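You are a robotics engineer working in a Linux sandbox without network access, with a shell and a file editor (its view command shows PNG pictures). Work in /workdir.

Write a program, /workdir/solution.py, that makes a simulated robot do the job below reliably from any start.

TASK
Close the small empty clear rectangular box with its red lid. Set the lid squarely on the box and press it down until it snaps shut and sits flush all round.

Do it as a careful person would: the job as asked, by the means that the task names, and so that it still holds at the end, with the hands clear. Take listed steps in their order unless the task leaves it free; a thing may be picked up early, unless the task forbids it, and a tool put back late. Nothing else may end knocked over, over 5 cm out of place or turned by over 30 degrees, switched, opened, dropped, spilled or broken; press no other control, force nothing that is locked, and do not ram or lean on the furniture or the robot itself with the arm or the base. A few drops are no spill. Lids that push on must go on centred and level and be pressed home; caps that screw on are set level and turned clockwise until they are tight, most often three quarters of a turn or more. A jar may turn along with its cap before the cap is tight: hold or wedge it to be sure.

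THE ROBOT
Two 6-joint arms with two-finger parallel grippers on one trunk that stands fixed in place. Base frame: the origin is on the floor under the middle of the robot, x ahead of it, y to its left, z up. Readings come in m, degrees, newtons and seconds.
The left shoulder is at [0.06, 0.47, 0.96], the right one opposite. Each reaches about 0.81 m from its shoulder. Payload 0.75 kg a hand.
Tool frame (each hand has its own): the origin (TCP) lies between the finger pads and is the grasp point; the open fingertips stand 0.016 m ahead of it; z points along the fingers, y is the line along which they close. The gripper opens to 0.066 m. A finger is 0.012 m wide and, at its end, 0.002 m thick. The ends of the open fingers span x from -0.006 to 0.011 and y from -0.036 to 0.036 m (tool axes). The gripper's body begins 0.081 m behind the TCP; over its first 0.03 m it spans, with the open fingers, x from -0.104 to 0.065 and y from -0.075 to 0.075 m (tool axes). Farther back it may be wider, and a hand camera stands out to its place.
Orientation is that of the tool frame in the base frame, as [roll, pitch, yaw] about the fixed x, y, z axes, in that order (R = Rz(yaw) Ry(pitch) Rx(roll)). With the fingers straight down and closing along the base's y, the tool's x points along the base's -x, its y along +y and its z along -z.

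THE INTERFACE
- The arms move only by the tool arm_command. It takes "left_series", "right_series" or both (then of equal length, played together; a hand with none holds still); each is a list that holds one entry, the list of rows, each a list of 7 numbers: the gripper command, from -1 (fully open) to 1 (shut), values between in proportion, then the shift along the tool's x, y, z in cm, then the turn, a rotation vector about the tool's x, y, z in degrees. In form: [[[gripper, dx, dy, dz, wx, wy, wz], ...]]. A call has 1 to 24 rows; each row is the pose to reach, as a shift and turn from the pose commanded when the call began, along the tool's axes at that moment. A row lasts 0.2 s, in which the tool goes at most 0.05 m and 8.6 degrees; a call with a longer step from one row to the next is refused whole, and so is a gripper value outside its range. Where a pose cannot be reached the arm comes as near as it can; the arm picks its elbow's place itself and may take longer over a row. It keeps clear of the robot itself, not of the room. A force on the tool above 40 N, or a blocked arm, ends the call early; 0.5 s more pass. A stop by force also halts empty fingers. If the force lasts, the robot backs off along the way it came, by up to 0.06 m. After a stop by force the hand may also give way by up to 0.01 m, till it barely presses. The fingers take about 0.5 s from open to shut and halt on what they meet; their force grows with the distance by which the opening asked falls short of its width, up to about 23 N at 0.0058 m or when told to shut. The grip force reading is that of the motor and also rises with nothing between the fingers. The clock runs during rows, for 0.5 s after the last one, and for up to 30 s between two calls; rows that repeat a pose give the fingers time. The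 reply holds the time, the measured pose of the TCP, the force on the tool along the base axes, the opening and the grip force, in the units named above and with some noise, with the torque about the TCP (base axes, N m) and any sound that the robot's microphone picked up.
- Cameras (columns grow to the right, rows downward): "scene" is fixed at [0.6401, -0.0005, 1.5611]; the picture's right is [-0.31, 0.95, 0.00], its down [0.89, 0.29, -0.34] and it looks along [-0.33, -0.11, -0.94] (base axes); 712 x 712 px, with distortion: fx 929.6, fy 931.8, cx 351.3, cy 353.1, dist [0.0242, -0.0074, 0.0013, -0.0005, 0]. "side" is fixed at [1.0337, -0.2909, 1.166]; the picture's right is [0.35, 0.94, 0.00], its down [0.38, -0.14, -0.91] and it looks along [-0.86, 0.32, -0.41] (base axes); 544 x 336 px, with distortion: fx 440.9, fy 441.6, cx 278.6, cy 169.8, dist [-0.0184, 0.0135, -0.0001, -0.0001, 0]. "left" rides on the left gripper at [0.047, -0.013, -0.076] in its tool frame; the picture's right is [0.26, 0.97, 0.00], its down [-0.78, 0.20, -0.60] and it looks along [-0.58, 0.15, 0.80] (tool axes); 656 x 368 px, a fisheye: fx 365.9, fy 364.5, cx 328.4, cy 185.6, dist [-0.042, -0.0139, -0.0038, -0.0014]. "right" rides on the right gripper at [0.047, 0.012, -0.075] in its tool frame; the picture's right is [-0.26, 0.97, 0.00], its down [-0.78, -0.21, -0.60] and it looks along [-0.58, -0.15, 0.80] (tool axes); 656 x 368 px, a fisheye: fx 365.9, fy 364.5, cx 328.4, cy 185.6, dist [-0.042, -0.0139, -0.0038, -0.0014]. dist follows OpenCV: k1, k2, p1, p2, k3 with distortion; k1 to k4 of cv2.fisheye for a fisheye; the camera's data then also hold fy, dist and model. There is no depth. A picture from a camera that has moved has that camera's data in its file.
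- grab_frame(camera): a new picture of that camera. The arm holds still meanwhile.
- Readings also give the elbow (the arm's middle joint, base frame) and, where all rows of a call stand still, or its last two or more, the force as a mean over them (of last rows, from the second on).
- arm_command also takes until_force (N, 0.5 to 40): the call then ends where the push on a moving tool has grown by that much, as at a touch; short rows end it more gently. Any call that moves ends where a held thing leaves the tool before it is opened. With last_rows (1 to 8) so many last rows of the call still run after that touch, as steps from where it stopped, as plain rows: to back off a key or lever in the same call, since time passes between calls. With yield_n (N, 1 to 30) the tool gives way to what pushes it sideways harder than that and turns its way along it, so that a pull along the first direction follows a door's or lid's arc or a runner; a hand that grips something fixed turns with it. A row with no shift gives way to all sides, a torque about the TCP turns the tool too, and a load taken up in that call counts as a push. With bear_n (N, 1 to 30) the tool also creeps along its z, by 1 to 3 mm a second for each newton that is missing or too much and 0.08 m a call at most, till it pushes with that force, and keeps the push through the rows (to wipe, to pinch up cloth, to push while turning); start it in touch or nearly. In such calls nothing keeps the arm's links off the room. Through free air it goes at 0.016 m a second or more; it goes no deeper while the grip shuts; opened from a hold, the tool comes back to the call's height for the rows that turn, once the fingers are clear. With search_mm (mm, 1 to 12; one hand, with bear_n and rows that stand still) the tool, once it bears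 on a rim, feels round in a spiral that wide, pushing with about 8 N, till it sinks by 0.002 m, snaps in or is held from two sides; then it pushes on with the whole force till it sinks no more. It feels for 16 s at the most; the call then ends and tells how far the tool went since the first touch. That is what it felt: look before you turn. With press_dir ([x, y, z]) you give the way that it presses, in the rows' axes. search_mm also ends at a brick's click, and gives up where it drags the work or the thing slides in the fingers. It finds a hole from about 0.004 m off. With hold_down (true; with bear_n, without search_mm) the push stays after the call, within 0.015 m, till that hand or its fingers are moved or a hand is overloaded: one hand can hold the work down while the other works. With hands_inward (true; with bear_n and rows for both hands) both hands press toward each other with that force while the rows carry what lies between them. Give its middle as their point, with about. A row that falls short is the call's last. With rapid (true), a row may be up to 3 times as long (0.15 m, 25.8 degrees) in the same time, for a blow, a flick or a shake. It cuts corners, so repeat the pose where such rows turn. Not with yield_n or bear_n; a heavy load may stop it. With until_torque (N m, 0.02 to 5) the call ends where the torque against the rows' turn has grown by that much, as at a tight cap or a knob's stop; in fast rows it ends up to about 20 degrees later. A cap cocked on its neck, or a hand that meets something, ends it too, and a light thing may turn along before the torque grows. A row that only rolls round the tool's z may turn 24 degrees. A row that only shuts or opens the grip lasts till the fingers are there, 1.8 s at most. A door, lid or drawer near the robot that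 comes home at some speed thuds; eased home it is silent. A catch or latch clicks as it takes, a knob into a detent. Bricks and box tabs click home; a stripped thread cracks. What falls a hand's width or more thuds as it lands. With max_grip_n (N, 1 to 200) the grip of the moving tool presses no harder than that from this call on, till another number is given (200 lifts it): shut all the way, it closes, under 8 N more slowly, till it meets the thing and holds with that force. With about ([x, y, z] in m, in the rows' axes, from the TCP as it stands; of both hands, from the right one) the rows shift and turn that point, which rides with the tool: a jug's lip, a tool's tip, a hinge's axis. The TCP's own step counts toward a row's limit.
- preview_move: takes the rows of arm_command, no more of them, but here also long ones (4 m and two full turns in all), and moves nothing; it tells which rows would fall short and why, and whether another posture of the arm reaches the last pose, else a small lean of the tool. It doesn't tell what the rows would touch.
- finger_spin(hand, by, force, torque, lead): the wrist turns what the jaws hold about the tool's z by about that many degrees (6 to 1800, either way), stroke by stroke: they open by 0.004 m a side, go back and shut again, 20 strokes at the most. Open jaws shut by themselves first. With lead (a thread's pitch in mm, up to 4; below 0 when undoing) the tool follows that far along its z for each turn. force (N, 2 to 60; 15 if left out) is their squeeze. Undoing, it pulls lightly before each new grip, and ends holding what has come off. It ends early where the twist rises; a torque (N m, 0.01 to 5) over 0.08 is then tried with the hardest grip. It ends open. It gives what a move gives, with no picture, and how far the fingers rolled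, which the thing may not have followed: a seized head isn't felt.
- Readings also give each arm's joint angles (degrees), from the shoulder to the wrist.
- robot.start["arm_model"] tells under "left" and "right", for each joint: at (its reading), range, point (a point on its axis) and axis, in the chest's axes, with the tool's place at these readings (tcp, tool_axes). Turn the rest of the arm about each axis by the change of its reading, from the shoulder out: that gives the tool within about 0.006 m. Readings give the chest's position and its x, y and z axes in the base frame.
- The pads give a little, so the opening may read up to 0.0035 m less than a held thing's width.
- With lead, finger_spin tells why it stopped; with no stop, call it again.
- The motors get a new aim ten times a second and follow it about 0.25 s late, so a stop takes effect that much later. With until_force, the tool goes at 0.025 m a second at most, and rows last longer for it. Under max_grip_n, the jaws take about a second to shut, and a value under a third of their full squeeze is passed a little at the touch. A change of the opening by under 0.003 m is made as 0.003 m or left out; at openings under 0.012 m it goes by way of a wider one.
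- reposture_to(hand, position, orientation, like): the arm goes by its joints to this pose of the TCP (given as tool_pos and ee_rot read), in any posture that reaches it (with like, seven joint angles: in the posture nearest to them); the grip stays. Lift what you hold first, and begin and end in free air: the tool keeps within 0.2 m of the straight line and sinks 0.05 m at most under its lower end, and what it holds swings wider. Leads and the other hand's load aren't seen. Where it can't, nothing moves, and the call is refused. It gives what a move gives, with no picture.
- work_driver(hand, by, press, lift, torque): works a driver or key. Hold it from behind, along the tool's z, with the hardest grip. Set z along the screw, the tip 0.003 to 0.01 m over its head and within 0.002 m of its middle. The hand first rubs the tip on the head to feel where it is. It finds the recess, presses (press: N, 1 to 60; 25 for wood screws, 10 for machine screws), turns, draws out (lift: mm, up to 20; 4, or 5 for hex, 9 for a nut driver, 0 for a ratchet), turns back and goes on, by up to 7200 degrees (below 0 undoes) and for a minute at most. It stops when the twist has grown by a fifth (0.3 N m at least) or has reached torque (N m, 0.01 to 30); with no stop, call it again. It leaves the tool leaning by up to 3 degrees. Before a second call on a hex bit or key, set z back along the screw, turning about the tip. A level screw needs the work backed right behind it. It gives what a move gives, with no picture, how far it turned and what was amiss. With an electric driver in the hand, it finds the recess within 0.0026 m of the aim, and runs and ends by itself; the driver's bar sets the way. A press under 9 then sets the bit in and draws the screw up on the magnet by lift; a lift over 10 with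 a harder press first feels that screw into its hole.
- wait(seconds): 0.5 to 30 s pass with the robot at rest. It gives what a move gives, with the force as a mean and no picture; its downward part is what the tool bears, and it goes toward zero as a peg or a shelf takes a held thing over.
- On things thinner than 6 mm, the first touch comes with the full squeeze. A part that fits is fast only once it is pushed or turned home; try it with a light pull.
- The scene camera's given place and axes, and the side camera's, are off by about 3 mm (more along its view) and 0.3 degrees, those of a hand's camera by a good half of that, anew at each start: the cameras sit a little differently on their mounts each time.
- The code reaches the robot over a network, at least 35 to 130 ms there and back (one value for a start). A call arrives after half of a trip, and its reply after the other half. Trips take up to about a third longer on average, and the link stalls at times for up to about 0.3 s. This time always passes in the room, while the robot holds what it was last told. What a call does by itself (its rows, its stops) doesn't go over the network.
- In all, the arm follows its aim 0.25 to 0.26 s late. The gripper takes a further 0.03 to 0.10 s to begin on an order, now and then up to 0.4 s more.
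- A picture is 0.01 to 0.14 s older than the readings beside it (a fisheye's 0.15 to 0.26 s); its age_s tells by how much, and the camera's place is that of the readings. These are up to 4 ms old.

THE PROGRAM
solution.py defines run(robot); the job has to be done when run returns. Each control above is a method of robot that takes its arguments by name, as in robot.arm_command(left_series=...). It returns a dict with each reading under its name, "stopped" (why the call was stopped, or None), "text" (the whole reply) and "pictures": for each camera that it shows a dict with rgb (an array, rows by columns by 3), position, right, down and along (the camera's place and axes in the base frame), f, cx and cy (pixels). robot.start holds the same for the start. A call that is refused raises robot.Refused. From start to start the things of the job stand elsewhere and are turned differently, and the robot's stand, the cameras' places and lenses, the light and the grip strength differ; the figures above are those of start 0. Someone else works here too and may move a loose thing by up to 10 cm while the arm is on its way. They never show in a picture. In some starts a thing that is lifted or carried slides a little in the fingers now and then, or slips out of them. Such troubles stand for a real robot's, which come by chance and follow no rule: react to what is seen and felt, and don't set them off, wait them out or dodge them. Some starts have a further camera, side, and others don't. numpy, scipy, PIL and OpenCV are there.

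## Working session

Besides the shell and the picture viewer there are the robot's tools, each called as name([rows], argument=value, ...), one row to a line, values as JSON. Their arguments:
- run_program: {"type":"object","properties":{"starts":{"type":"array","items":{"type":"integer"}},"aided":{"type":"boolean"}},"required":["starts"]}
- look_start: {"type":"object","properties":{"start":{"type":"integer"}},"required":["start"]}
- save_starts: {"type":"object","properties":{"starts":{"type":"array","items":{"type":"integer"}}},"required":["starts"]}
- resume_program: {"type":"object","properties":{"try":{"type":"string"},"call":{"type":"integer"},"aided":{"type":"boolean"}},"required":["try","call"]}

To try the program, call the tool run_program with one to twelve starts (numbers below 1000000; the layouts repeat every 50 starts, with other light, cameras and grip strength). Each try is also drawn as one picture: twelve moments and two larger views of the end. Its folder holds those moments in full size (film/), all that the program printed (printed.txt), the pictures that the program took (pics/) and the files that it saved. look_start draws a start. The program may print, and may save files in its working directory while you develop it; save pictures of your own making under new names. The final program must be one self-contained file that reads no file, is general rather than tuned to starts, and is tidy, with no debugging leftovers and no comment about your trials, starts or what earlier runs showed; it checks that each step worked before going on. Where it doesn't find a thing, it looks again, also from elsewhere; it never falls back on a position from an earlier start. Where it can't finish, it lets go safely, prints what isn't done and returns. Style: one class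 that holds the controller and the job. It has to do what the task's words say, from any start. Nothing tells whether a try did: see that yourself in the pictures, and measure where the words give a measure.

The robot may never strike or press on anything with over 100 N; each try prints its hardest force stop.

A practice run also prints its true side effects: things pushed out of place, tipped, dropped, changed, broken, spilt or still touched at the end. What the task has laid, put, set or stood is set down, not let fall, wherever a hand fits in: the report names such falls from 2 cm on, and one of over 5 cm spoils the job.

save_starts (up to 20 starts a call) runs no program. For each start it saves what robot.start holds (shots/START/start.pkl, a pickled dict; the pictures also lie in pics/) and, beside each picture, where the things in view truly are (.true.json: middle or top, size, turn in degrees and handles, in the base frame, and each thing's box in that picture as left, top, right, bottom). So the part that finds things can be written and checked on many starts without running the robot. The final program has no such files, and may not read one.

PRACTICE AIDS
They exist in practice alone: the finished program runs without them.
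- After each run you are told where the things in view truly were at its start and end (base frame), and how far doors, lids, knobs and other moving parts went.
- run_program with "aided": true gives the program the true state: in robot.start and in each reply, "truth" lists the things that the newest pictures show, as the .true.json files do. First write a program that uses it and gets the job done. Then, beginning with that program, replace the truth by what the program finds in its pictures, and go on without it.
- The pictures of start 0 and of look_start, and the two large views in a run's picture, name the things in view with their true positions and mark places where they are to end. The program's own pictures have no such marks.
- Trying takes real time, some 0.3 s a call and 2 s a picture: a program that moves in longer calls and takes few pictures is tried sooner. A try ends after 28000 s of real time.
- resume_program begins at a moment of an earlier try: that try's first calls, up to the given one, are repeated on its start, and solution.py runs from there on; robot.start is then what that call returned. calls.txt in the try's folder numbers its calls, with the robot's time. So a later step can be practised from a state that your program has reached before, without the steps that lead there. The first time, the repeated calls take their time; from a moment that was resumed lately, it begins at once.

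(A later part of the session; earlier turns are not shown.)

```bash
cd /workdir && ls && wc -l core.py dev.py && sed -n 1,420p core.py
```

```text
__pycache__
box.py
core.py
core_v1.py
core_v2.py
crop.py
ctl.py
dev.py
ed1.py
ed2.py
ed3.py
ed4.py
edlib.py
eye.py
lib.py
mont.py
ob.py
ov.py
part.sh
pics
rim.py
runs
shots
show.sh
solution.py
solution_v0.py
start0
stub.py
summ.py
t1.py
t10.py
t11.py
t12.py
t2.py
t20.py
t21.py
t22.py
t23.py
t24.py
t25.py
t26.py
t3.py
t4.py
t5.py
t6.py
t7.py
t8.py
t9.py
v
vis.py
x1.py
x2.py
  878 core.py
   64 dev.py
  942 total
"""Close the clear box with its red lid.

The lid is wider than the gripper opens, so it is pinched by the edges of one of its end tabs.
Poses are 4 x 4 matrices in metres; small differences between poses are in mm and degrees.
"""
import itertools
from contextlib import suppress
from operator import itemgetter
from types import SimpleNamespace

import cv2
import numpy as np
from numpy.linalg import inv, norm
from scipy.spatial import ConvexHull
from scipy.spatial.transform import Rotation


def pose(shift=(0, 0, 0), turn=(0, 0, 0)):
    """The pose with this origin and this rotation vector."""
    matrix = np.eye(4)
    matrix[:3, :3] = cv2.Rodrigues(np.radians(np.array(turn, float)))[0]
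    matrix[:3, 3] = shift
    return matrix


def apply(matrix, points):
    return np.asarray(points) @ matrix[:3, :3].T + matrix[:3, 3]


def unit(vectors):
    return vectors / norm(vectors, axis=-1, keepdims=True)


def between(start, end):
    """The shift and the turn, in the outer frame's axes, that lead from one pose to another."""
    turn = Rotation.from_matrix(end[:3, :3] @ start[:3, :3].T).as_rotvec(degrees=True)
    return np.r_[1000 * (end[:3, 3] - start[:3, 3]), turn]


def moved(start, step):
    """The pose that such a shift and turn lead to."""
    return pose(start[:3, 3] + np.asarray(step[:3]) / 1000, step[3:]) @ pose(-start[:3, 3]) @ start


def raised(start, height):
    return pose((0, 0, height)) @ start


def levelled(start, height):
    """The level pose at this height that has the same place and heading."""
    return pose((*start[:2, 3], height), (0, 0, np.degrees(np.arctan2(start[1, 0], start[0, 0]))))


def tilt(matrix):
    return np.degrees(np.arccos(np.clip(matrix[2, 2], -1, 1)))


def ring(length, width, radius, height, spacing):
    """Points round a level rounded rectangle, and their outward directions."""
    a, b, arc = length / 2 - radius, width / 2 - radius, radius * np.pi / 2
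    count = round((a + b + arc) / spacing)
    run = (np.arange(count) + 0.5) * (a + b + arc) / count
    angle = np.clip((run - b) / radius, 0, np.pi / 2)
    out = np.c_[np.cos(angle), np.sin(angle), np.zeros(count)]
    points = np.c_[a - np.maximum(run - b - arc, 0), np.minimum(run, b), np.full(count, height)]
    return [np.vstack([q, q[::-1] * [-1, 1, 1], q * [-1, -1, 1], q[::-1] * [1, -1, 1]])
            for q in (points + radius * out, out)]


class BoxCloser:
    # The lid's frame lies in the middle of its skirt's lower edge, x along its length.
    LID = (0.170, 0.098, 0.030)
    LID_HEIGHT, LID_FLOOR, TAB_DROP, TAB_WIDTH = 0.017, 0.013, 0.010, 0.050
    # The box's frame is that of a lid lying loose in its seat. The rim is a round bead.
    RIM, RIM_HEIGHT, BEAD = (0.157, 0.085, 0.0235), 0.0055, (0.0025, 0.0035)
    SEAT_HEIGHT = 0.052
    # The lid is carried, and its held end hooked over the rim, with its far end raised by this angle.
    LEAN = 10

    # The corners of a fingertip in the tool's frame, and the tool with its fingers down.
    TIP_FRONT, TIP_REAR = np.array([-0.0013, 0, 0.016]), np.array([0.009, 0, 0.016])
    OPEN, AJAR, SHUT = -1.0, -0.85, 1.0
    DOWN, ABOUT_FACE = pose(turn=(0, 180, 0)), pose(turn=(0, 0, 180))
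    PITCHES = (26, 22, 18, 14, 10)
    SAFE_HEIGHT, HAND_OVER_COST = 0.22, 3
    # The hand's camera, and the (x, z) that it has to stay ahead of or above: the robot's own platform.
    LENS, PLATFORM = np.array([0.047, 0, -0.075]), (0.195, 0.845)
    HAND = np.array([(x, side * y, z) for side in (1, -1) for x, y, z in (
        (0.009, 0.036, 0.016), (0.015, 0.05, -0.03), (0.02, 0.075, -0.081), (0.065, 0.03, -0.081), (-0.104, 0.03, -0.081))])

    def __init__(self, robot):
        self.robot, self.reading = robot, robot.start
        self.arms = [self.make_arm(name) for name in ("right", "left")]
        self.lid_parts = self.make_lid()
        self.table = self.box = self.lid = self.spot = self.holder = None
        self.placed = self.snapped = self.box_stayed = False
        self.pulls = 0

    def call(self, control, **arguments):
        try:
            reply = getattr(self.robot, control)(**arguments)
        except self.robot.Refused as refusal:
            raise RuntimeError(f"a call was refused: {refusal}") from refusal
        self.snapped |= any(line.startswith("heard") and "snap" in line for line in reply["text"].splitlines())
        return reply

    # ---- Arms ----

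    def make_arm(self, name):
        model, used = self.reading["arm_model"][name], [0, 1, 3, 4, 5, 6]
        chest = np.array(self.reading["chest position"])
        home = pose(chest + model["tcp"], Rotation.from_matrix(np.transpose(model["tool_axes"])).as_rotvec(degrees=True))
        arm = SimpleNamespace(
            name=name, used=used, home=home, zero=np.array(model["at"])[used], limits=np.array(model["range"])[used],
            points=np.array(model["point"])[used] + chest, axes=unit(np.array(model["axis"])[used]),
            lag=np.array([[-0.15, -1.6, -0.1, 0, -0.5, 0], [0.15, 0.7, 0.5, 0, -0.1, 0]]), way=np.zeros(6, int),
            bias=np.eye(4), mount=None, grip=self.OPEN, held=None, setbacks=[])
        arm.aim = self.read_pose(arm)
        return arm

    def read_pose(self, arm):
        turn = Rotation.from_euler("xyz", self.reading[arm.name + "_ee_rot"], degrees=True)
        return pose(self.reading[arm.name + "_tool_pos"], turn.as_rotvec(degrees=True))

    def tool(self, arm):
        """Where the tool is: its reading, put right by what the cameras have shown."""
        return self.read_pose(arm) @ arm.bias

    def joints(self, arm):
        angles = np.array(self.reading[arm.name + "_joint angles"])[arm.used]
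        exact = self.inverse(arm, self.read_pose(arm), angles)
        return angles if exact is None else exact

    @staticmethod
    def forward(arm, angles):
        """The tool's pose at these joint angles, and its Jacobian."""
        link, axes, points = np.eye(4), [], []
        for axis, point, angle in zip(arm.axes, arm.points, angles - arm.zero):
            axes.append(link[:3, :3] @ axis)
            points.append(apply(link, point))
            turn = pose(turn=axis * angle)
            turn[:3, 3] = point - turn[:3, :3] @ point
            link = link @ turn
        tool = link @ arm.home
        return tool, np.c_[np.radians(1000 * np.cross(axes, tool[:3, 3] - points)), axes].T

    def inverse(self, arm, goal, near=None):
        """Joint angles for a pose, or None. With no posture to be near to, the wrist bends down."""
        wrist = apply(goal @ inv(arm.home), arm.points[4]) - arm.points[1]
        if norm(wrist) > 0.61:
            return None
        angles = near
        if near is None:
            waist = np.degrees(np.arctan2(wrist[1], wrist[0]))
            heading = np.degrees(np.arctan2(-goal[1, 0], -goal[0, 0]))
            angles = np.array([waist, 20, 90, 0, 60, (waist - heading + 180) % 360 - 180])
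        weights = np.array([1, 1, 1, 3, 3, 3])
        for _ in range(30):
            tool, jacobian = self.forward(arm, angles)
            error, jacobian = between(tool, goal) * weights, jacobian * weights[:, None]
            if norm(error) < 0.05:
                if near is None and angles[4] < 0:
                    angles = (angles * [1, 1, 1, 1, -1, 1] + [180, 180, 180, 0, 180, 0]) % 360 - 180
                return angles if np.all((angles > arm.limits[:, 0]) & (angles < arm.limits[:, 1])) else None
            step = np.linalg.solve(jacobian.T @ jacobian + 0.01 * np.eye(6), jacobian.T @ error)
            angles = angles + step * min(1, 25 / abs(step).max())
        return None

    def send(self, arm, aims):
        """Command a series of tool poses, as they read."""
        rows = [arm.aim]
        for aim in aims:
            start, step = rows[-1], between(rows[-1], aim)
            count = int(max(norm(step[:3]) / 45, norm(step[3:]) / 8)) + 1
            rows += [moved(start, step * (k + 1) / count) for k in range(count)]
        for first in range(1, len(rows), 24):
            part = rows[first:first + 24]
            steps = [between(np.eye(4), inv(arm.aim) @ row) / [10, 10, 10, 1, 1, 1] for row in part]
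            series = {arm.name + "_series": [[[arm.grip, *step.tolist()] for step in steps]]}
            self.reading = self.call("arm_command", **series)
            arm.aim = part[-1]
            if self.reading["stopped"]:
                arm.aim = self.read_pose(arm)
                raise RuntimeError(f"the {arm.name} arm was stopped: {self.reading['stopped']}")

    @staticmethod
    def eased(count):
        """Parts of a way of so many strides, with a gentle start and end: the soft joints overshoot otherwise."""
        strides = np.r_[0.5, np.ones(count - 1), 0.4, 0.1]
        return np.cumsum(strides) / strides.sum()

    def follow(self, arm, postures, learn=False):
        """Pass through joint postures. Each joint is aimed past its goal by the lag that it has shown."""
        last, aims, each = self.joints(arm), [], np.arange(6)
        moving = abs(postures - last).max(0) > 0.05
        for posture in postures:
            arm.way = np.where(moving, posture > last, arm.way)
            aimed, last = posture + arm.lag[arm.way, each], posture
            aims.append(self.forward(arm, aimed)[0])
        self.send(arm, aims + aims[-1:])
        if learn:
            change = np.clip(last - self.joints(arm), -1.5, 1.5)
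            arm.lag[arm.way[:3], each[:3]] += (change * moving)[:3]
            arm.lag[:, 3:] = np.clip(arm.lag[:, 3:] + 0.4 * change[3:], -2, 2)

    def move(self, arm, goal, stride=20, about=np.eye(4), learn=False):
        """Move a frame that rides with the tool straight to a pose, at most stride mm a row."""
        start = self.tool(arm) @ about
        step, postures = between(start, goal), [self.joints(arm)]
        for part in self.eased(int(max(norm(step[:3]), 5 * norm(step[3:])) / stride) + 1):
            postures.append(self.inverse(arm, moved(start, step * part) @ inv(arm.bias @ about), postures[-1]))
            if postures[-1] is None:
                raise RuntimeError(f"the {arm.name} arm cannot reach along that way")
        self.follow(arm, postures[1:], learn)

    def settle(self, arm, goal, tolerance, stride=10, about=np.eye(4), tries=5):
        """Move until the frame is within so many mm of the pose; returns what is left."""
        for _ in range(tries):
            self.move(arm, goal, stride, about, learn=True)
            error = between(self.tool(arm) @ about, goal)
            left = np.hypot(norm(error[:3]), norm(error[3:]))
            if left < tolerance:
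                break
        if left > 10:
            raise RuntimeError(f"something holds the {arm.name} arm back")
        return left

    def travel(self, arm, goal):
        """Take an empty hand to a pose by way of a safe height."""
        height = 0.96 if self.table is None else self.table + self.SAFE_HEIGHT
        arm.bias, here = np.eye(4), self.read_pose(arm)
        if here[2, 3] < height - 0.02:
            self.move(arm, raised(here, height - here[2, 3]), 30)
        start, end = self.joints(arm), self.inverse(arm, raised(goal, max(0, height - goal[2, 3])))
        if end is None:
            raise RuntimeError(f"the {arm.name} arm cannot reach that place")
        self.follow(arm, start + np.outer(self.eased(int(abs(end - start).max() / 5) + 1), end - start))
        if goal[2, 3] < height:
            self.move(arm, goal, 25)

    def park(self, arm):
        goal = pose((0.33, 0.96 * arm.points[1, 1], 1.02)) @ self.DOWN
        if norm(between(self.tool(arm), goal)[:3]) > 40:
            self.travel(arm, goal)

    def park_arms(self):
        for arm in self.arms:
            self.park(arm)

    def set_grip(self, arm, grip):
        arm.grip = grip
        self.send(arm, [arm.aim] * 5)

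    def holds_tab(self, arm):
        return -0.0035 < self.reading[arm.name + "_finger_gap"] - self.TAB_WIDTH < 0.0005

    # ---- Pictures ----

    def look(self, camera):
        """A new picture; a hand's camera is placed by the corrected tool pose."""
        view = self.make_view(self.call("grab_frame", camera=camera)["pictures"][camera])
        for arm in self.arms:
            if arm.name == camera:
                view.pose = inv(self.read_pose(arm)) @ view.pose
                if arm.mount is None and arm.grip == self.OPEN:
                    tips = self.fit(view, np.eye(4), self.finger_outline, self.dark_edges, (22, 12, 6, 3, 3), (3, 0.15))
                    arm.mount = inv(tips.pose) if tips.share > 0.8 else None
                view.pose = self.tool(arm) @ (np.eye(4) if arm.mount is None else arm.mount) @ view.pose
        return view

    def views(self):
        """Pictures of the table, as many as are asked for: from the fixed cameras, then from each hand."""
        for camera in ("scene", "side"):
            if camera in self.robot.start["pictures"]:
                yield self.look(camera)
        for arm in self.arms:
            for x, inward in ((0.38, 0.25), (0.33, 0.42), (0.5, 0.3)):
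                y = arm.points[1, 1] - inward * np.sign(arm.points[1, 1])
                self.travel(arm, pose((x, y, 1.03)) @ self.DOWN)
                yield self.look(arm.name)
            self.park(arm)

    @staticmethod
    def make_view(picture):
        axes = Rotation.from_matrix(np.transpose([picture["right"], picture["down"], picture["along"]]))
        rgb = cv2.GaussianBlur(np.asarray(picture["rgb"], np.float32), (0, 0), 0.6)
        red, green, blue = cv2.split(rgb)
        off_hue = np.maximum(abs(green - blue) - 0.15 * (red - green), 0)  # Orange and pink are not the lid's red.
        return SimpleNamespace(
            pose=pose(picture["position"], axes.as_rotvec(degrees=True)), rgb=rgb,
            red=np.maximum(red - green - 2 * off_hue, 0) / (red + green + 25), blue=np.log(blue + 20), light=rgb.max(2),
            focal=np.array([picture["f"], picture.get("fy", picture["f"])]), centre=np.array([picture["cx"], picture["cy"]]),
            dist=np.array(picture.get("dist", np.zeros(5)), float), fisheye=picture.get("model") == "fisheye")

    @staticmethod
    def project(view, points):
        x, y, z = np.moveaxis(apply(inv(view.pose), points), -1, 0)
        d = view.dist
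        if view.fisheye:
            radius = np.hypot(x, y) + 1e-12
            angle = np.minimum(np.arctan2(radius, z), 1.3)
            gain = angle * np.polyval([*d[::-1], 1], angle ** 2) / radius
            u, v = x * gain, y * gain
        else:
            x, y = np.clip([x, y] / np.maximum(z, 1e-3), -1, 1)
            square = x * x + y * y
            gain = np.polyval([d[4], d[1], d[0], 1], square) + 2 * (d[2] * y + d[3] * x)
            u, v = x * gain + d[3] * square, y * gain + d[2] * square
        return np.stack([u, v], -1) * view.focal + view.centre

    @staticmethod
    def sample(image, pixels):
        return cv2.remap(image, pixels.astype(np.float32), None, cv2.INTER_LINEAR, borderMode=cv2.BORDER_REPLICATE)

    @staticmethod
    def in_picture(view, pixels):
        return np.all((pixels > 4) & (pixels < np.array(view.red.shape[::-1]) - 5), axis=-1)

    # ---- Outlines: points as seen from an eye in the thing's frame, and the directions across them ----

    def make_lid(self):
        layers = [(0, 0)] + [(0.0035 * (1 - np.cos(a)), self.LID_HEIGHT - 0.0039 * (1 - np.sin(a)))
                             for a in np.radians([0, 30, 60, 90])]
        body = [ring(*(np.array(self.LID) - inset * np.array([2, 2, 1])), z, 0.004)[0] for inset, z in layers]
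        end, side = self.LID[0] / 2, self.TAB_WIDTH / 2
        tab = np.array(list(itertools.product((end - 0.002, end), (-side, side), (-self.TAB_DROP, 0.012))))
        return [np.vstack(body), tab, tab * [-1, 1, 1]]

    def lid_outline(self, eye):
        ahead = -unit(eye)
        right = unit(np.cross(ahead, [0.3, 0.5, 0.81]))

        def flat(points):
            return (points - eye) @ np.c_[right, np.cross(ahead, right)] / ((points - eye) @ ahead)[:, None]

        hulls = [ConvexHull(flat(part)) for part in self.lid_parts]
        points, normals = [], []
        for part, hull, spacing in zip(self.lid_parts, hulls, (0.004, 0.002, 0.002)):
            corners = part[hull.vertices]
            sides = np.roll(corners, -1, 0) - corners
            lengths = norm(np.cross(sides, unit(corners - eye)), axis=1)
            runs = np.r_[0, np.cumsum(lengths)]
            marks = np.arange(spacing / 2, runs[-1], spacing)
            k = np.searchsorted(runs, marks) - 1
            point = corners[k] + sides[k] * ((marks - runs[k]) / lengths[k])[:, None]
            normal = unit(np.cross(sides[k], point - eye))
            normal *= np.sign(np.sum(normal * (point - part.mean(0)), 1))[:, None]
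            beside = np.c_[flat(point + 0.0005 * normal), np.ones(len(point))]
            free = np.all([(beside @ other.equations.T).max(1) > 0 for other in hulls], 0)
            points.append(point[free])
            normals.append(normal[free])
        return np.vstack(points), np.vstack(normals)

    def box_outline(self, eye):
        points, out = ring(*self.RIM, self.RIM_HEIGHT, 0.003)
        return points, unit(np.cross(np.cross([0, 0, 1], out), points - eye))

    def finger_outline(self, eye):
        points, normals = [], []
        for side in (1, -1):
            front, rear = (corner + [0, 0.033 * side, 0] for corner in (self.TIP_FRONT, self.TIP_REAR))
            for start, edge in ((front, [-0.0036, 0, -0.02]), (front, rear - front), (rear, [0.0047, 0.0064 * side, -0.02])):
                normal = unit(np.cross(edge, start - eye))
                normal *= np.sign(normal @ (start - (front + rear) / 2 + [0, 0, 0.01]))
                points.append(start + np.outer(np.linspace(0.15, 0.85, 8), edge))
                normals.append(np.tile(normal, (8, 1)))
        return np.vstack(points), np.vstack(normals)

    # ---- Edge finders: read(image, d) gives the picture d pixels across each outline point ----

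    @staticmethod
    def peak(scores, offsets):
        k = np.clip(scores.argmax(1), 1, len(offsets) - 2)
        before, best, after = (scores[np.arange(len(k)), k + i] for i in (-1, 0, 1))
        fine = np.clip(0.5 * (after - before) / np.maximum(2 * best - before - after, 1e-6), -1, 1)
        return offsets[k] + fine * (offsets[1] - offsets[0]), best

    def red_edges(self, view, read, offsets, scale, normals):
        inner, inside, outside, outer = (read(view.red, offsets + d) for d in (-3, -2, 2, 3))
        scores = (inside - outside) * (inner > 0.13) * (outer < 0.16) * (1 - 0.3 * abs(offsets) / offsets[-1])
        rough, found = offsets[scores.argmax(1)], scores.max(1) > 0.06
        colours = read(view.rgb, rough[:, None] + np.arange(-3, 3.1, 0.5))
        lid, beyond = colours[:, :2].mean(1, keepdims=True), colours[:, -2:].mean(1, keepdims=True)
        cover = np.sum((colours - beyond) * (lid - beyond), 2) / (np.sum((lid - beyond) ** 2, 2) + 1e-6)
        if found.any():  # Something far darker than the lid may be a part of the robot in front of it.
            found &= (beyond.max((1, 2)) > 0.4 * np.median(lid[found, 0, 0])) | (offsets[-1] < 6)
        return rough + (np.clip(cover, -0.1, 1.1).sum(1) - 6.5) / 2, found

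    def bead_edges(self, view, read, offsets, scale, normals):
        half = 1000 * (np.interp(abs(normals[:, 2]), (0, 1), self.BEAD) * scale)[:, None]
        blur = np.clip(0.3 * half, 1, 1.5)
        falls = [read(view.blue, offsets + side * (half - blur)) - read(view.blue, offsets + side * (half + blur))
                 for side in (1, -1)]
        offset, best = self.peak(np.sqrt(np.prod(np.clip(falls, 0, 0.12) + 0.01, 0)), offsets)
        return offset, best > 0.03

    def dark_edges(self, view, read, offsets, scale, normals):
        deep, inside, outside = (read(view.light, offsets + d) for d in (-4, -1.5, 1.5))
        darkest = inside.min(1, keepdims=True)
        offset, best = self.peak((outside - inside) / (darkest + 20) * np.minimum(1, (darkest + 40) / (deep + 1)), offsets)
        return offset, best > 0.25

    # ---- Finding things ----

    def fit(self, view, guess, outline, edges, reaches, slack):
        """Pull an outline onto the edges within so many pixels of it.

        slack is how far off the guess may be, as (mm, degrees) or for all six freedoms. Returns the pose,
        its information matrix and the share of the outline that lies on edges.
        """
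        place, prior = guess, np.diag(np.repeat(slack, 6 // len(slack)) ** -2.0)
        for reach in reaches:
            points, normals = outline(apply(inv(place), view.pose[:3, 3]))
            points, normals = apply(place, points), normals @ place[:3, :3].T
            pixels = self.project(view, points)
            across = self.project(view, points + normals / 1000) - pixels
            scale = norm(across, axis=1) + 1e-9
            across /= scale[:, None]

            def read(image, distance):
```

```bash
cd /workdir && sed -n 420,900p core.py
```

```text
            def read(image, distance):
                return self.sample(image, pixels[:, None] + across[:, None] * distance[..., None])

            offset, found = edges(view, read, np.arange(-reach, reach + 0.1, 0.5), scale, normals)
            found &= self.in_picture(view, pixels + across * offset[:, None])
            jacobian = np.c_[normals, np.radians(1000 * np.cross(points - place[:3, 3], normals))] * scale[:, None]
            step, spread = np.zeros(6), max(0.4, reach / 5)
            for patience in (4, 2, 1, 1):
                weights = found / (spread ** 2 + ((offset - jacobian @ step) / patience) ** 2) / 1.5
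                information = jacobian.T @ (jacobian * weights[:, None])
                step = np.linalg.solve(information + prior, jacobian.T @ (weights * offset) + prior @ between(place, guess))
            place = moved(place, step)
        share = np.mean(found & (abs(offset - jacobian @ step) < 1))
        return SimpleNamespace(pose=place, information=information, share=share)

    def fit_lid(self, view, guesses, reach=25, slack=(20, 10)):
        reaches = [r for r in (40, 25, 15, 8, 5) if r <= reach] + [3, 3]
        fits = [self.fit(view, guess, self.lid_outline, self.red_edges, reaches, slack) for guess in guesses]
        return max(fits, key=lambda fit: fit.share)

    def search(self, view, image, shape, height, band):
        """The best place for a level rounded rectangle that is bright in the image, or has a bright band for a rim."""
        cell, margin = 0.002, 45
        x, y = np.meshgrid(np.arange(0.1, 0.9, cell), np.arange(-0.55, 0.55, cell), indexing="ij")
        pixels = self.project(view, np.stack([x, y, np.full_like(x, height)], -1))
        plan, seen = self.sample(cv2.GaussianBlur(image, (0, 0), 0.8), pixels), self.in_picture(view, pixels)
        falls = []
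        for angle in np.arange(24) * np.pi / 12:
            shift = np.float32([[1, 0, -2.5 * np.sin(angle)], [0, 1, -2.5 * np.cos(angle)]])
            beside = cv2.warpAffine(plan, shift, plan.shape[::-1], borderMode=cv2.BORDER_REPLICATE)
            falls.append(np.tanh((plan - beside) / 0.05) * seen)
        if band:
            falls = [0.35 * a + 0.15 * b + 0.5 * np.minimum(a, b) for a, b in zip(falls, falls[12:] + falls[:12])]
        points, out = ring(*shape, 0, 0.007)
        rows, columns = np.array(plan.shape) - 2 * margin
        best = (-1, None)
        for yaw in range(0, 180, 3):
            turn = pose(turn=(0, 0, yaw))
            cells = np.round(apply(turn, points)[:, :2] / cell).astype(int) + margin
            ways = np.round((np.arctan2(out[:, 1], out[:, 0]) + np.radians(yaw)) * 12 / np.pi).astype(int) % 24
            scores = sum(falls[way][i:i + rows, j:j + columns] for (i, j), way in zip(cells, ways)) / len(points)
            if scores.max() > best[0]:
                at = tuple(np.array(np.unravel_index(scores.argmax(), scores.shape)) + margin)
                best = (scores.max(), pose((x[at], y[at], height)) @ turn)
        return best

    def find_lid(self, view):
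        heights = np.arange(0.66, 0.87, 0.03) if self.table is None else self.table + np.array([0.02, 0.045, 0.07])
        shape = np.array(self.LID) - [0.005, 0.005, 0.0025]
        _, place = max((self.search(view, np.clip(view.red, 0.12, 0.3), shape, height, False) for height in heights),
                       key=itemgetter(0))
        place = raised(place, -self.LID_HEIGHT / 2)
        lid = self.fit_lid(view, [place], 15)
        if lid.share < 0.85:
            leans = [pose(turn=turn) for turn in ((0, 0, 0), (25, 0, 0), (-25, 0, 0), (0, 20, 0), (0, -20, 0))]
            lid = self.fit_lid(view, [place @ lean for lean in leans], 25, (30, 15))
        return lid.pose if lid.share > 0.5 else None

    def find_box(self, view):
        score, place = self.search(view, view.blue, self.RIM, self.table + self.SEAT_HEIGHT + self.RIM_HEIGHT, True)
        box = self.fit(view, raised(place, -self.RIM_HEIGHT), self.box_outline, self.bead_edges,
                       (8, 5, 3, 3), (15, 5) if view.fisheye else (10, 10, 3, 0.1, 0.1, 5))
        return levelled(box.pose, self.table + self.SEAT_HEIGHT) if score > 0.4 and box.share > 0.6 else None

    def correct(self, arm, supposed, seen):
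        """Put the tool's pose right, as far as a fit tells where a thing that rides with it truly is."""
        tool, lever = self.tool(arm), np.eye(6)
        lever[:3, 3:] = np.radians(1000 * np.cross(np.eye(3), supposed[:3, 3] - tool[:3, 3])).T
        weight, prior = lever.T @ seen.information / 4, np.diag(np.repeat([30.0, 8.0], 3) ** -2)
        step = np.linalg.solve(weight @ lever + prior, weight @ between(supposed, seen.pose))
        arm.bias = inv(self.read_pose(arm)) @ moved(tool, step)

    # ---- Planning ----

    def grasp(self, pitch, depth=0.0):
        """The tool's pose in the frame of a lid that it holds by the tab at -x.

        With no depth the fingertips end just above the tab's lower edge. Their front edges touch the
        skirt, and their front corners reach in under it, the farther the more the fingers lean.
        """
        turn = pose(turn=(0, -pitch, 0)) @ self.DOWN
        front, rear = apply(turn, [self.TIP_FRONT, self.TIP_REAR])
        below = min(0.006, self.TAB_DROP - (front[2] - rear[2])) + depth
        return pose((0.0002 * pitch - self.LID[0] / 2, 0, -below) - front) @ turn

    def hover(self, ahead, height, lean=LEAN):
        """The lid's pose in the box's frame, with the held end so far ahead of its place and above it."""
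        end = self.LID[0] / 2
        return pose((ahead - end, 0, height), (0, -lean, 0)) @ pose((end, 0, 0))

    def carried(self, lid):
        return levelled(lid, self.box[2, 3] + 0.07) @ pose(turn=(0, -self.LEAN, 0))

    def strain(self, arm, tools):
        """How awkward a series of tool poses is for an arm; infinite if it cannot follow them."""
        worst, angles = 0, None
        for tool in tools:
            angles = self.inverse(arm, tool, angles)
            ahead, above = apply(tool, self.LENS)[::2] - self.PLATFORM
            room = ahead + max(above, 0)
            if angles is None or angles[4] < 3 or angles[2] < 30 or room < 0:
                return np.inf
            excess = [(60 - angles[2]) / 15, (16 - angles[4]) / 6, (0.025 - room) / 0.012,
                      *(20 - (arm.limits[:, 1] - angles)) / 8, *(20 - (angles - arm.limits[:, 0])) / 8]
            setbacks = sum(norm(between(tool, place) * [1, 1, 0.5, 15, 15, 15]) < 60 for place in arm.setbacks)
            worst = max(worst, np.sum(np.maximum(excess, 0) ** 2) + 2 * setbacks)
        return worst

    def bumps(self, tool):
        """Whether the open hand at this pose would meet the table or the box."""
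        hand = apply(tool, self.HAND)
        in_box = np.all(abs(apply(inv(self.box), hand)) < [self.RIM[0] / 2, self.RIM[1] / 2 + 0.01, self.SEAT_HEIGHT], 1)
        return hand[:, 2].min() < self.table - 0.008 or (in_box & (hand[:, 2] < self.box[2, 3] + 0.01)).any()

    def leg(self, arm, grasp, start, *ends):
        """The strain of carrying the lid from one pose to others."""
        first, step = self.carried(start), between(self.carried(start), self.carried(ends[0]))
        way = [*ends, *(moved(first, step * part) for part in (1, 0.66, 0.33, 0)), start]
        return self.strain(arm, [lid @ grasp for lid in way]) + (step[5] / 150) ** 2

    def plan(self, arm, grasp, lid, limit=np.inf):
        """The cheapest way to the box with this hold: (cost, next pose of the lid, taker, taker's pitch)."""
        seats, hook = (self.box, self.box @ self.ABOUT_FACE), self.hover(-0.008, 0.007)
        best = min(((self.leg(arm, grasp, lid, seat, seat @ hook), seat, None, None) for seat in seats), key=itemgetter(0))
        other = self.arms[arm is self.arms[0]]
        for part, heading in itertools.product((0.3, 0.6, 0.9), range(0, 360, 20)):
            if min(best[0], limit) < self.HAND_OVER_COST:
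                break
            meeting = self.carried(pose(lid[:3, 3] + part * (self.box - lid)[:3, 3], (0, 0, heading)))
            first = self.HAND_OVER_COST + self.leg(arm, grasp, lid, meeting)
            for seat, pitch in itertools.product(seats, self.PITCHES):
                cost = first + self.pitch_cost(pitch)
                if cost < min(best[0], limit):
                    cost += self.leg(other, self.grasp(pitch), meeting @ self.ABOUT_FACE, seat, seat @ hook)
                    best = min(best, (cost, meeting, other, pitch), key=itemgetter(0))
        return best

    @staticmethod
    def pitch_cost(pitch):
        return ((pitch - 23) / 7) ** 2

    def plan_pick(self):
        """The cheapest pick: (cost, arm, the lid's pose with the tab to take at -x, the fingers' pitch)."""
        best = (np.inf, None, None, None)
        for pitch, arm, lid in itertools.product(self.PITCHES, self.arms, (self.lid, self.lid @ self.ABOUT_FACE)):
            grasp = self.grasp(pitch)
            tools = [lid @ pose((-back, 0, up)) @ grasp for back, up in ((0, 0), (0.015, 0.025), (pitch / 750, 0.07))]
            cost = self.strain(arm, tools) + self.pitch_cost(pitch) + 20 * any(map(self.bumps, tools))
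            if cost < best[0]:
                cost += self.plan(arm, grasp, lid, best[0] - cost)[0]
                best = min(best, (cost, arm, lid, pitch), key=itemgetter(0))
        return best

    def free_place(self, arm):
        """The handiest pose on the table for the held lid, near where it was first found."""
        options = []
        for part, heading in itertools.product((0, 0.15, 0.3), range(0, 360, 20)):
            place = pose(self.spot + part * (self.box[:3, 3] - self.spot) * [1, 1, 0], (0, 0, heading))
            options.append((self.leg(arm, inv(arm.held), self.tool(arm) @ arm.held, place) + 10 * part, place))
        return min(options, key=itemgetter(0))[1]

    def plan_touch(self, point):
        """The handier arm, and its pose with the shut fingertips at a point."""
        options = []
        for arm in self.arms:
            reach = point - arm.points[1]
            turn = pose(turn=(0, 0, np.degrees(np.arctan2(reach[1], reach[0])))) @ pose(turn=(0, -20, 0)) @ self.DOWN
            tool = pose(point) @ turn @ pose(-self.TIP_REAR)
            options.append((self.strain(arm, [tool]), arm, tool))
        return min(options, key=itemgetter(0))[1:]

    # ---- Sighting ----

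    def survey(self):
        """With the arms out of the way, find the lid, and the box unless the lid covers it."""
        self.park_arms()
        for_lid, for_box = itertools.tee(self.views())
        self.lid = next((lid for lid in map(self.find_lid, for_lid) if lid is not None), None)
        if self.lid is None:
            raise RuntimeError("the lid is not to be seen")
        if self.table is None:
            self.table, self.spot = self.lid[2, 3] - self.TAB_DROP, self.lid[:3, 3]
        lies_flat = self.lid[2, 3] < self.table + 0.022 and tilt(self.lid) < 7
        if lies_flat:
            self.lid = levelled(self.lid, self.spot[2])
        self.placed = (self.placed or self.snapped) and self.lies_on_box()
        if not self.placed:
            views = for_box if lies_flat or self.box is None else [next(for_box)]
            self.box = next((box for box in map(self.find_box, views) if box is not None), self.box)
        if self.box is None:
            raise RuntimeError("the box is not to be seen")
        self.park_arms()

    def lies_on_box(self):
        error = min((between(seat, self.lid) for seat in (self.box, self.box @ self.ABOUT_FACE)), key=lambda e: abs(e[5]))
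        return norm(error[:2]) < 14 and abs(error[2]) < 14 and norm(error[3:]) < 8

    def sight_lid(self, arm, lid, wide=False):
        """Look at the lid from a hand, and correct that hand by it."""
        shifts = itertools.product((0, -0.03, 0.03), repeat=2) if wide else [(0, 0)]
        seen = self.fit_lid(self.look(arm.name), [lid @ pose((x, y, 0)) for x, y in shifts], 40 if wide else 25)
        error = between(seen.pose, lid)
        if seen.share < 0.35 or norm(error[:3]) > (45 if wide else 20) or norm(error[3:]) > 14:
            raise RuntimeError("the lid is not where it was")
        arm.bias = inv(self.read_pose(arm)) @ lid @ inv(seen.pose) @ self.tool(arm)

    def sight_held(self, arm):
        """Measure how the lid lies in the fingers; returns the picture."""
        view, tool = self.look(arm.name), self.tool(arm)
        seen = self.fit_lid(view, [tool @ arm.held], 5, (1.5, 1.5))
        if seen.share < 0.55:
            pivots = [pose(self.TIP_FRONT, (0, -sag, 0)) @ pose(-self.TIP_FRONT) for sag in (0, -4, 4, 8, 14, 20)]
            slid = self.fit_lid(view, [tool @ pivot @ arm.held for pivot in pivots], 15, (4, 4))
            seen = max(seen, slid, key=lambda fit: fit.share)
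        if not self.holds_tab(arm) or seen.share < 0.25:
            raise RuntimeError("the lid is not firmly in the fingers")
        arm.held = inv(tool) @ seen.pose
        return view

    def sight_carried(self, arm):
        """Correct a hand by where the scene camera sees the lid that it holds."""
        view, lid = self.look("scene"), self.tool(arm) @ arm.held
        shifts = itertools.product((0, -0.03, 0.03), repeat=2)
        seen = self.fit_lid(view, [lid @ pose((x, y, 0)) for x, y in shifts], 25, (15, 3))
        if seen.share > 0.35:
            self.correct(arm, lid, seen)

    def sight_box(self, arm, seat, wide=False):
        """The seat as the hand's camera sees it behind the fingertips, or None if it is not there."""
        view = self.sight_held(arm)
        camera = view.pose[:3, 3]
        horizon = np.cross(*(apply(self.tool(arm), self.TIP_REAR + np.outer((1, -1), (0, 0.025, 0))) - camera))
        fits = []
        for x, y in itertools.product((0, -0.009, 0.009) if wide else (0,), repeat=2):
            guess = seat @ pose((x, y, 0))

            def outline(eye):
                points, normals = self.box_outline(eye)
                points_here = apply(guess, points)
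                clear = ((points_here - camera) @ horizon > 0) & self.in_picture(view, self.project(view, points_here))
                return points[clear], normals[clear]

            if len(outline(apply(inv(guess), camera))[0]) > 15:
                slack = (8, 4) if wide else (3, 0.7)
                fits.append(self.fit(view, guess, outline, self.bead_edges, (15, 10, 6, 4, 3), slack))
        seen = max(fits, key=lambda fit: fit.share, default=None)
        return seen.pose if seen and seen.share > 0.65 else None

    # ---- The job ----

    def take(self, arm, lid, pitch, depth, push):
        """Close in on a tab by sight, feel forward for the skirt and pinch the tab."""
        grasp = self.grasp(pitch, depth)

        def station(back, up):
            return lid @ pose((-back, 0, up)) @ grasp

        arm.grip = self.OPEN
        arm.setbacks.append(station(0, 0))
        self.travel(arm, station(pitch / 750, 0.07))
        self.sight_lid(arm, lid, wide=True)
        self.settle(arm, station(0.015, 0.025), 4, 15)
        self.sight_lid(arm, lid)
        for allowance in (2, 2.5, 3.5):
            self.set_grip(arm, self.AJAR)
            self.settle(arm, station(0.011, 0.006), 2)
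            self.sight_lid(arm, lid)
            self.settle(arm, station(0.007, 0.0035), 1.2, 4, tries=3)
            self.move(arm, station(0.002 - push, 0.003), 3)
            self.move(arm, station(-push, 0), 3)
            self.set_grip(arm, self.SHUT)
            arm.held = inv(grasp)
            with suppress(RuntimeError):
                self.sight_held(arm)
                short = 1000 * apply(grasp - inv(arm.held), self.TIP_FRONT)
                if short[0] < allowance and short[2] > -allowance - 1000 * depth:
                    arm.setbacks.pop()
                    self.holder = arm
                    return
                lid = self.tool(arm) @ arm.held
            push += 0.001
        raise RuntimeError("the fingers get too little of the tab")

    def pull_box(self):
        """With shut fingers inside it, draw the box a little toward where both hands reach well."""
        middle = apply(inv(self.box), (0.46, 0, 0))[:2]
        axis = abs(middle).argmax()
        pull = self.box[:3, axis] * np.sign(middle[axis]) * (self.RIM[axis] / 2 + 0.025)
        arm, tool = self.plan_touch(apply(self.box, (0, 0, -0.02)))
        arm.grip = self.SHUT
        self.travel(arm, tool)
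        self.move(arm, pose(pull) @ tool, 6)
        self.move(arm, pose(0.7 * pull) @ tool, 6)
        self.move(arm, raised(self.tool(arm), 0.06), 10)
        arm.grip = self.OPEN
        self.pulls += 1

    def pick(self):
        cost, arm, lid, pitch = self.plan_pick()
        on_table = self.lid[2, 3] < self.table + 0.022
        if cost > 15 and on_table and self.pulls < 2:
            self.pull_box()
        elif cost == np.inf:
            raise RuntimeError("no hand can bring the lid to the box")
        else:
            self.take(arm, lid, pitch, *((0, 0.003) if on_table else (0.001, 0.002)))
            self.move(arm, raised(self.tool(arm), 0.015), 5, learn=True)

    def carry(self, arm, goal):
        """Bring the lid to a pose by way of the carrying height, with looks at the hold on the way."""
        start = self.carried(self.tool(arm) @ arm.held)
        step = between(start, goal)
        count = int(max(norm(step[:3]) / 130, norm(step[3:]) / 50)) + 1
        for part in np.linspace(0, 1, count + 1):
            self.move(arm, moved(start, step * part), 15, arm.held)
            self.sight_held(arm)
        self.sight_carried(arm)
        self.settle(arm, goal, 3, about=arm.held)

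    def hand_over(self, giver, meeting, taker, pitch):
        self.carry(giver, meeting)
        self.take(taker, self.tool(giver) @ giver.held @ self.ABOUT_FACE, pitch, 0.001, 0.0015)
        self.let_go(giver)
        self.park(giver)

    def let_go(self, arm):
        """Open the fingers and draw them back from under the lid's skirt."""
        arm.held = None
        if self.holder is arm:
            self.holder = None
        self.set_grip(arm, self.OPEN)
        tool = self.tool(arm)
        self.move(arm, pose(0.02 * unit(tool[:3, 0] * [1, 1, 0]) + [0, 0, 0.015]) @ tool, 8)

    def take_aside(self, arm):
        self.carry(arm, self.carried(self.free_place(arm)))

    def set_down(self, arm):
        """Lower the lid onto what is under it, and let go."""
        lid = self.tool(arm) @ arm.held
        rest = self.box[2, 3] if norm((lid - self.box)[:2, 3]) < 0.11 else self.spot[2]
        self.move(arm, levelled(lid, rest + 0.002), 6, arm.held)
        self.let_go(arm)

    def find_box_again(self, arm):
        """Take the lid aside, out of the scene camera's way; lay it down if that is not enough."""
        self.take_aside(arm)
        box = self.find_box(self.look("scene"))
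        if box is None:
            self.set_down(arm)
        else:
            self.box_stayed = min(norm(between(self.box, seat)) for seat in (box, box @ self.ABOUT_FACE)) < 4
            self.box = box

    def put(self, arm, seat):
        """Line the lid up over the box, hook its held end over the rim, lower its far end and let go.

        The fingertips reach in under the skirt, so they have to pass the rim from behind.
        """
        def settle(ahead, height, tolerance, stride):
            end = pose((-self.LID[0] / 2, 0, 0))
            self.settle(arm, seat @ self.hover(ahead, height) @ end, tolerance, stride, arm.held @ end, 3)

        lead = 0.0012 * (tilt(arm.held) - 152)  # The more upright the hand, the more of the rim the tab hides.
        self.carry(arm, seat @ self.hover(lead - 0.012, 0.056))
        for first in (True, False):
            seen = self.sight_box(arm, seat, wide=first)
            if seen is not None:
                seat = seen
            elif not self.box_stayed:
                return self.find_box_again(arm)
            if first:
                settle(lead, 0.04, 3, 10)
        settle(-0.008, 0.023, 2, 6)
        self.box, self.placed, self.box_stayed = levelled(seat, self.box[2, 3]), True, False
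        settle(-0.008, 0.007, 2.5, 4)
        self.move(arm, seat @ self.hover(0.004, 0.002), 3, arm.held)
        self.move(arm, seat @ self.hover(0.003, 0.002, -1), 6, arm.held)
        return self.let_go(arm)

    def deliver(self, arm):
        self.sight_held(arm)
        cost, goal, taker, pitch = self.plan(arm, inv(arm.held), self.tool(arm) @ arm.held)
        if cost == np.inf:
            raise RuntimeError("this hold cannot bring the lid to the box")
        if taker:
            self.hand_over(arm, goal, taker, pitch)
        else:
            self.put(arm, goal)

    def press(self):
        """Press on the middle of the lid, harder step by step, until it snaps."""
        self.lid, self.placed = levelled(self.lid, self.box[2, 3]), False
        arm, tool = self.plan_touch(apply(self.lid, (0, 0, self.LID_FLOOR)))
        self.travel(arm, pose(0.06 * unit(tool[:3, 0] * [1, 1, 0]) + [0, 0, 0.07]) @ tool)
        self.sight_lid(arm, self.lid, wide=True)
        arm.grip = self.SHUT
        self.settle(arm, raised(tool, 0.025), 5, 15)
        self.settle(arm, raised(tool, 0.008), 2, tries=2)
        lean = np.zeros(6)
        for depth in np.arange(0.002, 0.07, 0.004):
            aim = moved(raised(tool, -depth), lean)
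            self.move(arm, aim)
            if self.snapped or self.reading[arm.name + "_wrist_force"][2] > 35:
                break
            lean[:2] = 0.7 * between(self.tool(arm), aim)[:2]  # The loaded arm bends outward and would drag the box.
        self.move(arm, raised(tool, 0.03), 10)
        arm.grip = self.OPEN
        if not self.snapped:
            arm.setbacks.append(tool)
            raise RuntimeError("the lid does not snap")

    def recover(self):
        """Free the hands. A lid that is still held is laid back on the table."""
        for arm in sorted(self.arms, key=lambda arm: arm is self.holder):
            if arm is self.holder and self.holds_tab(arm) and not self.placed:
                with suppress(RuntimeError):
                    self.take_aside(arm)
                with suppress(RuntimeError):
                    self.set_down(arm)
            with suppress(RuntimeError):
                if arm.grip != self.OPEN:
                    self.let_go(arm)
            with suppress(RuntimeError):
                self.park(arm)

    def work(self):
        """Do the next step. Returns whether the box is shut and the hands are clear."""
        if self.holder:
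            self.deliver(self.holder)
            return False
        self.survey()
        if self.snapped:
            return True
        if self.placed:
            self.press()
        else:
            self.pick()
        return False

    def run(self):
        troubles = 0
        for _ in range(40):
            try:
                if self.work():
                    print("The box is shut." if self.placed else "The lid snapped, but is not seen to sit flush.")
                    return
            except RuntimeError as trouble:
                print("Trouble:", trouble)
                troubles += 1
                if troubles > 8:
                    break
                self.recover()
        self.recover()
        print("Not done: the lid has not snapped onto the box.")


def run(robot):
    BoxCloser(robot).run()
```

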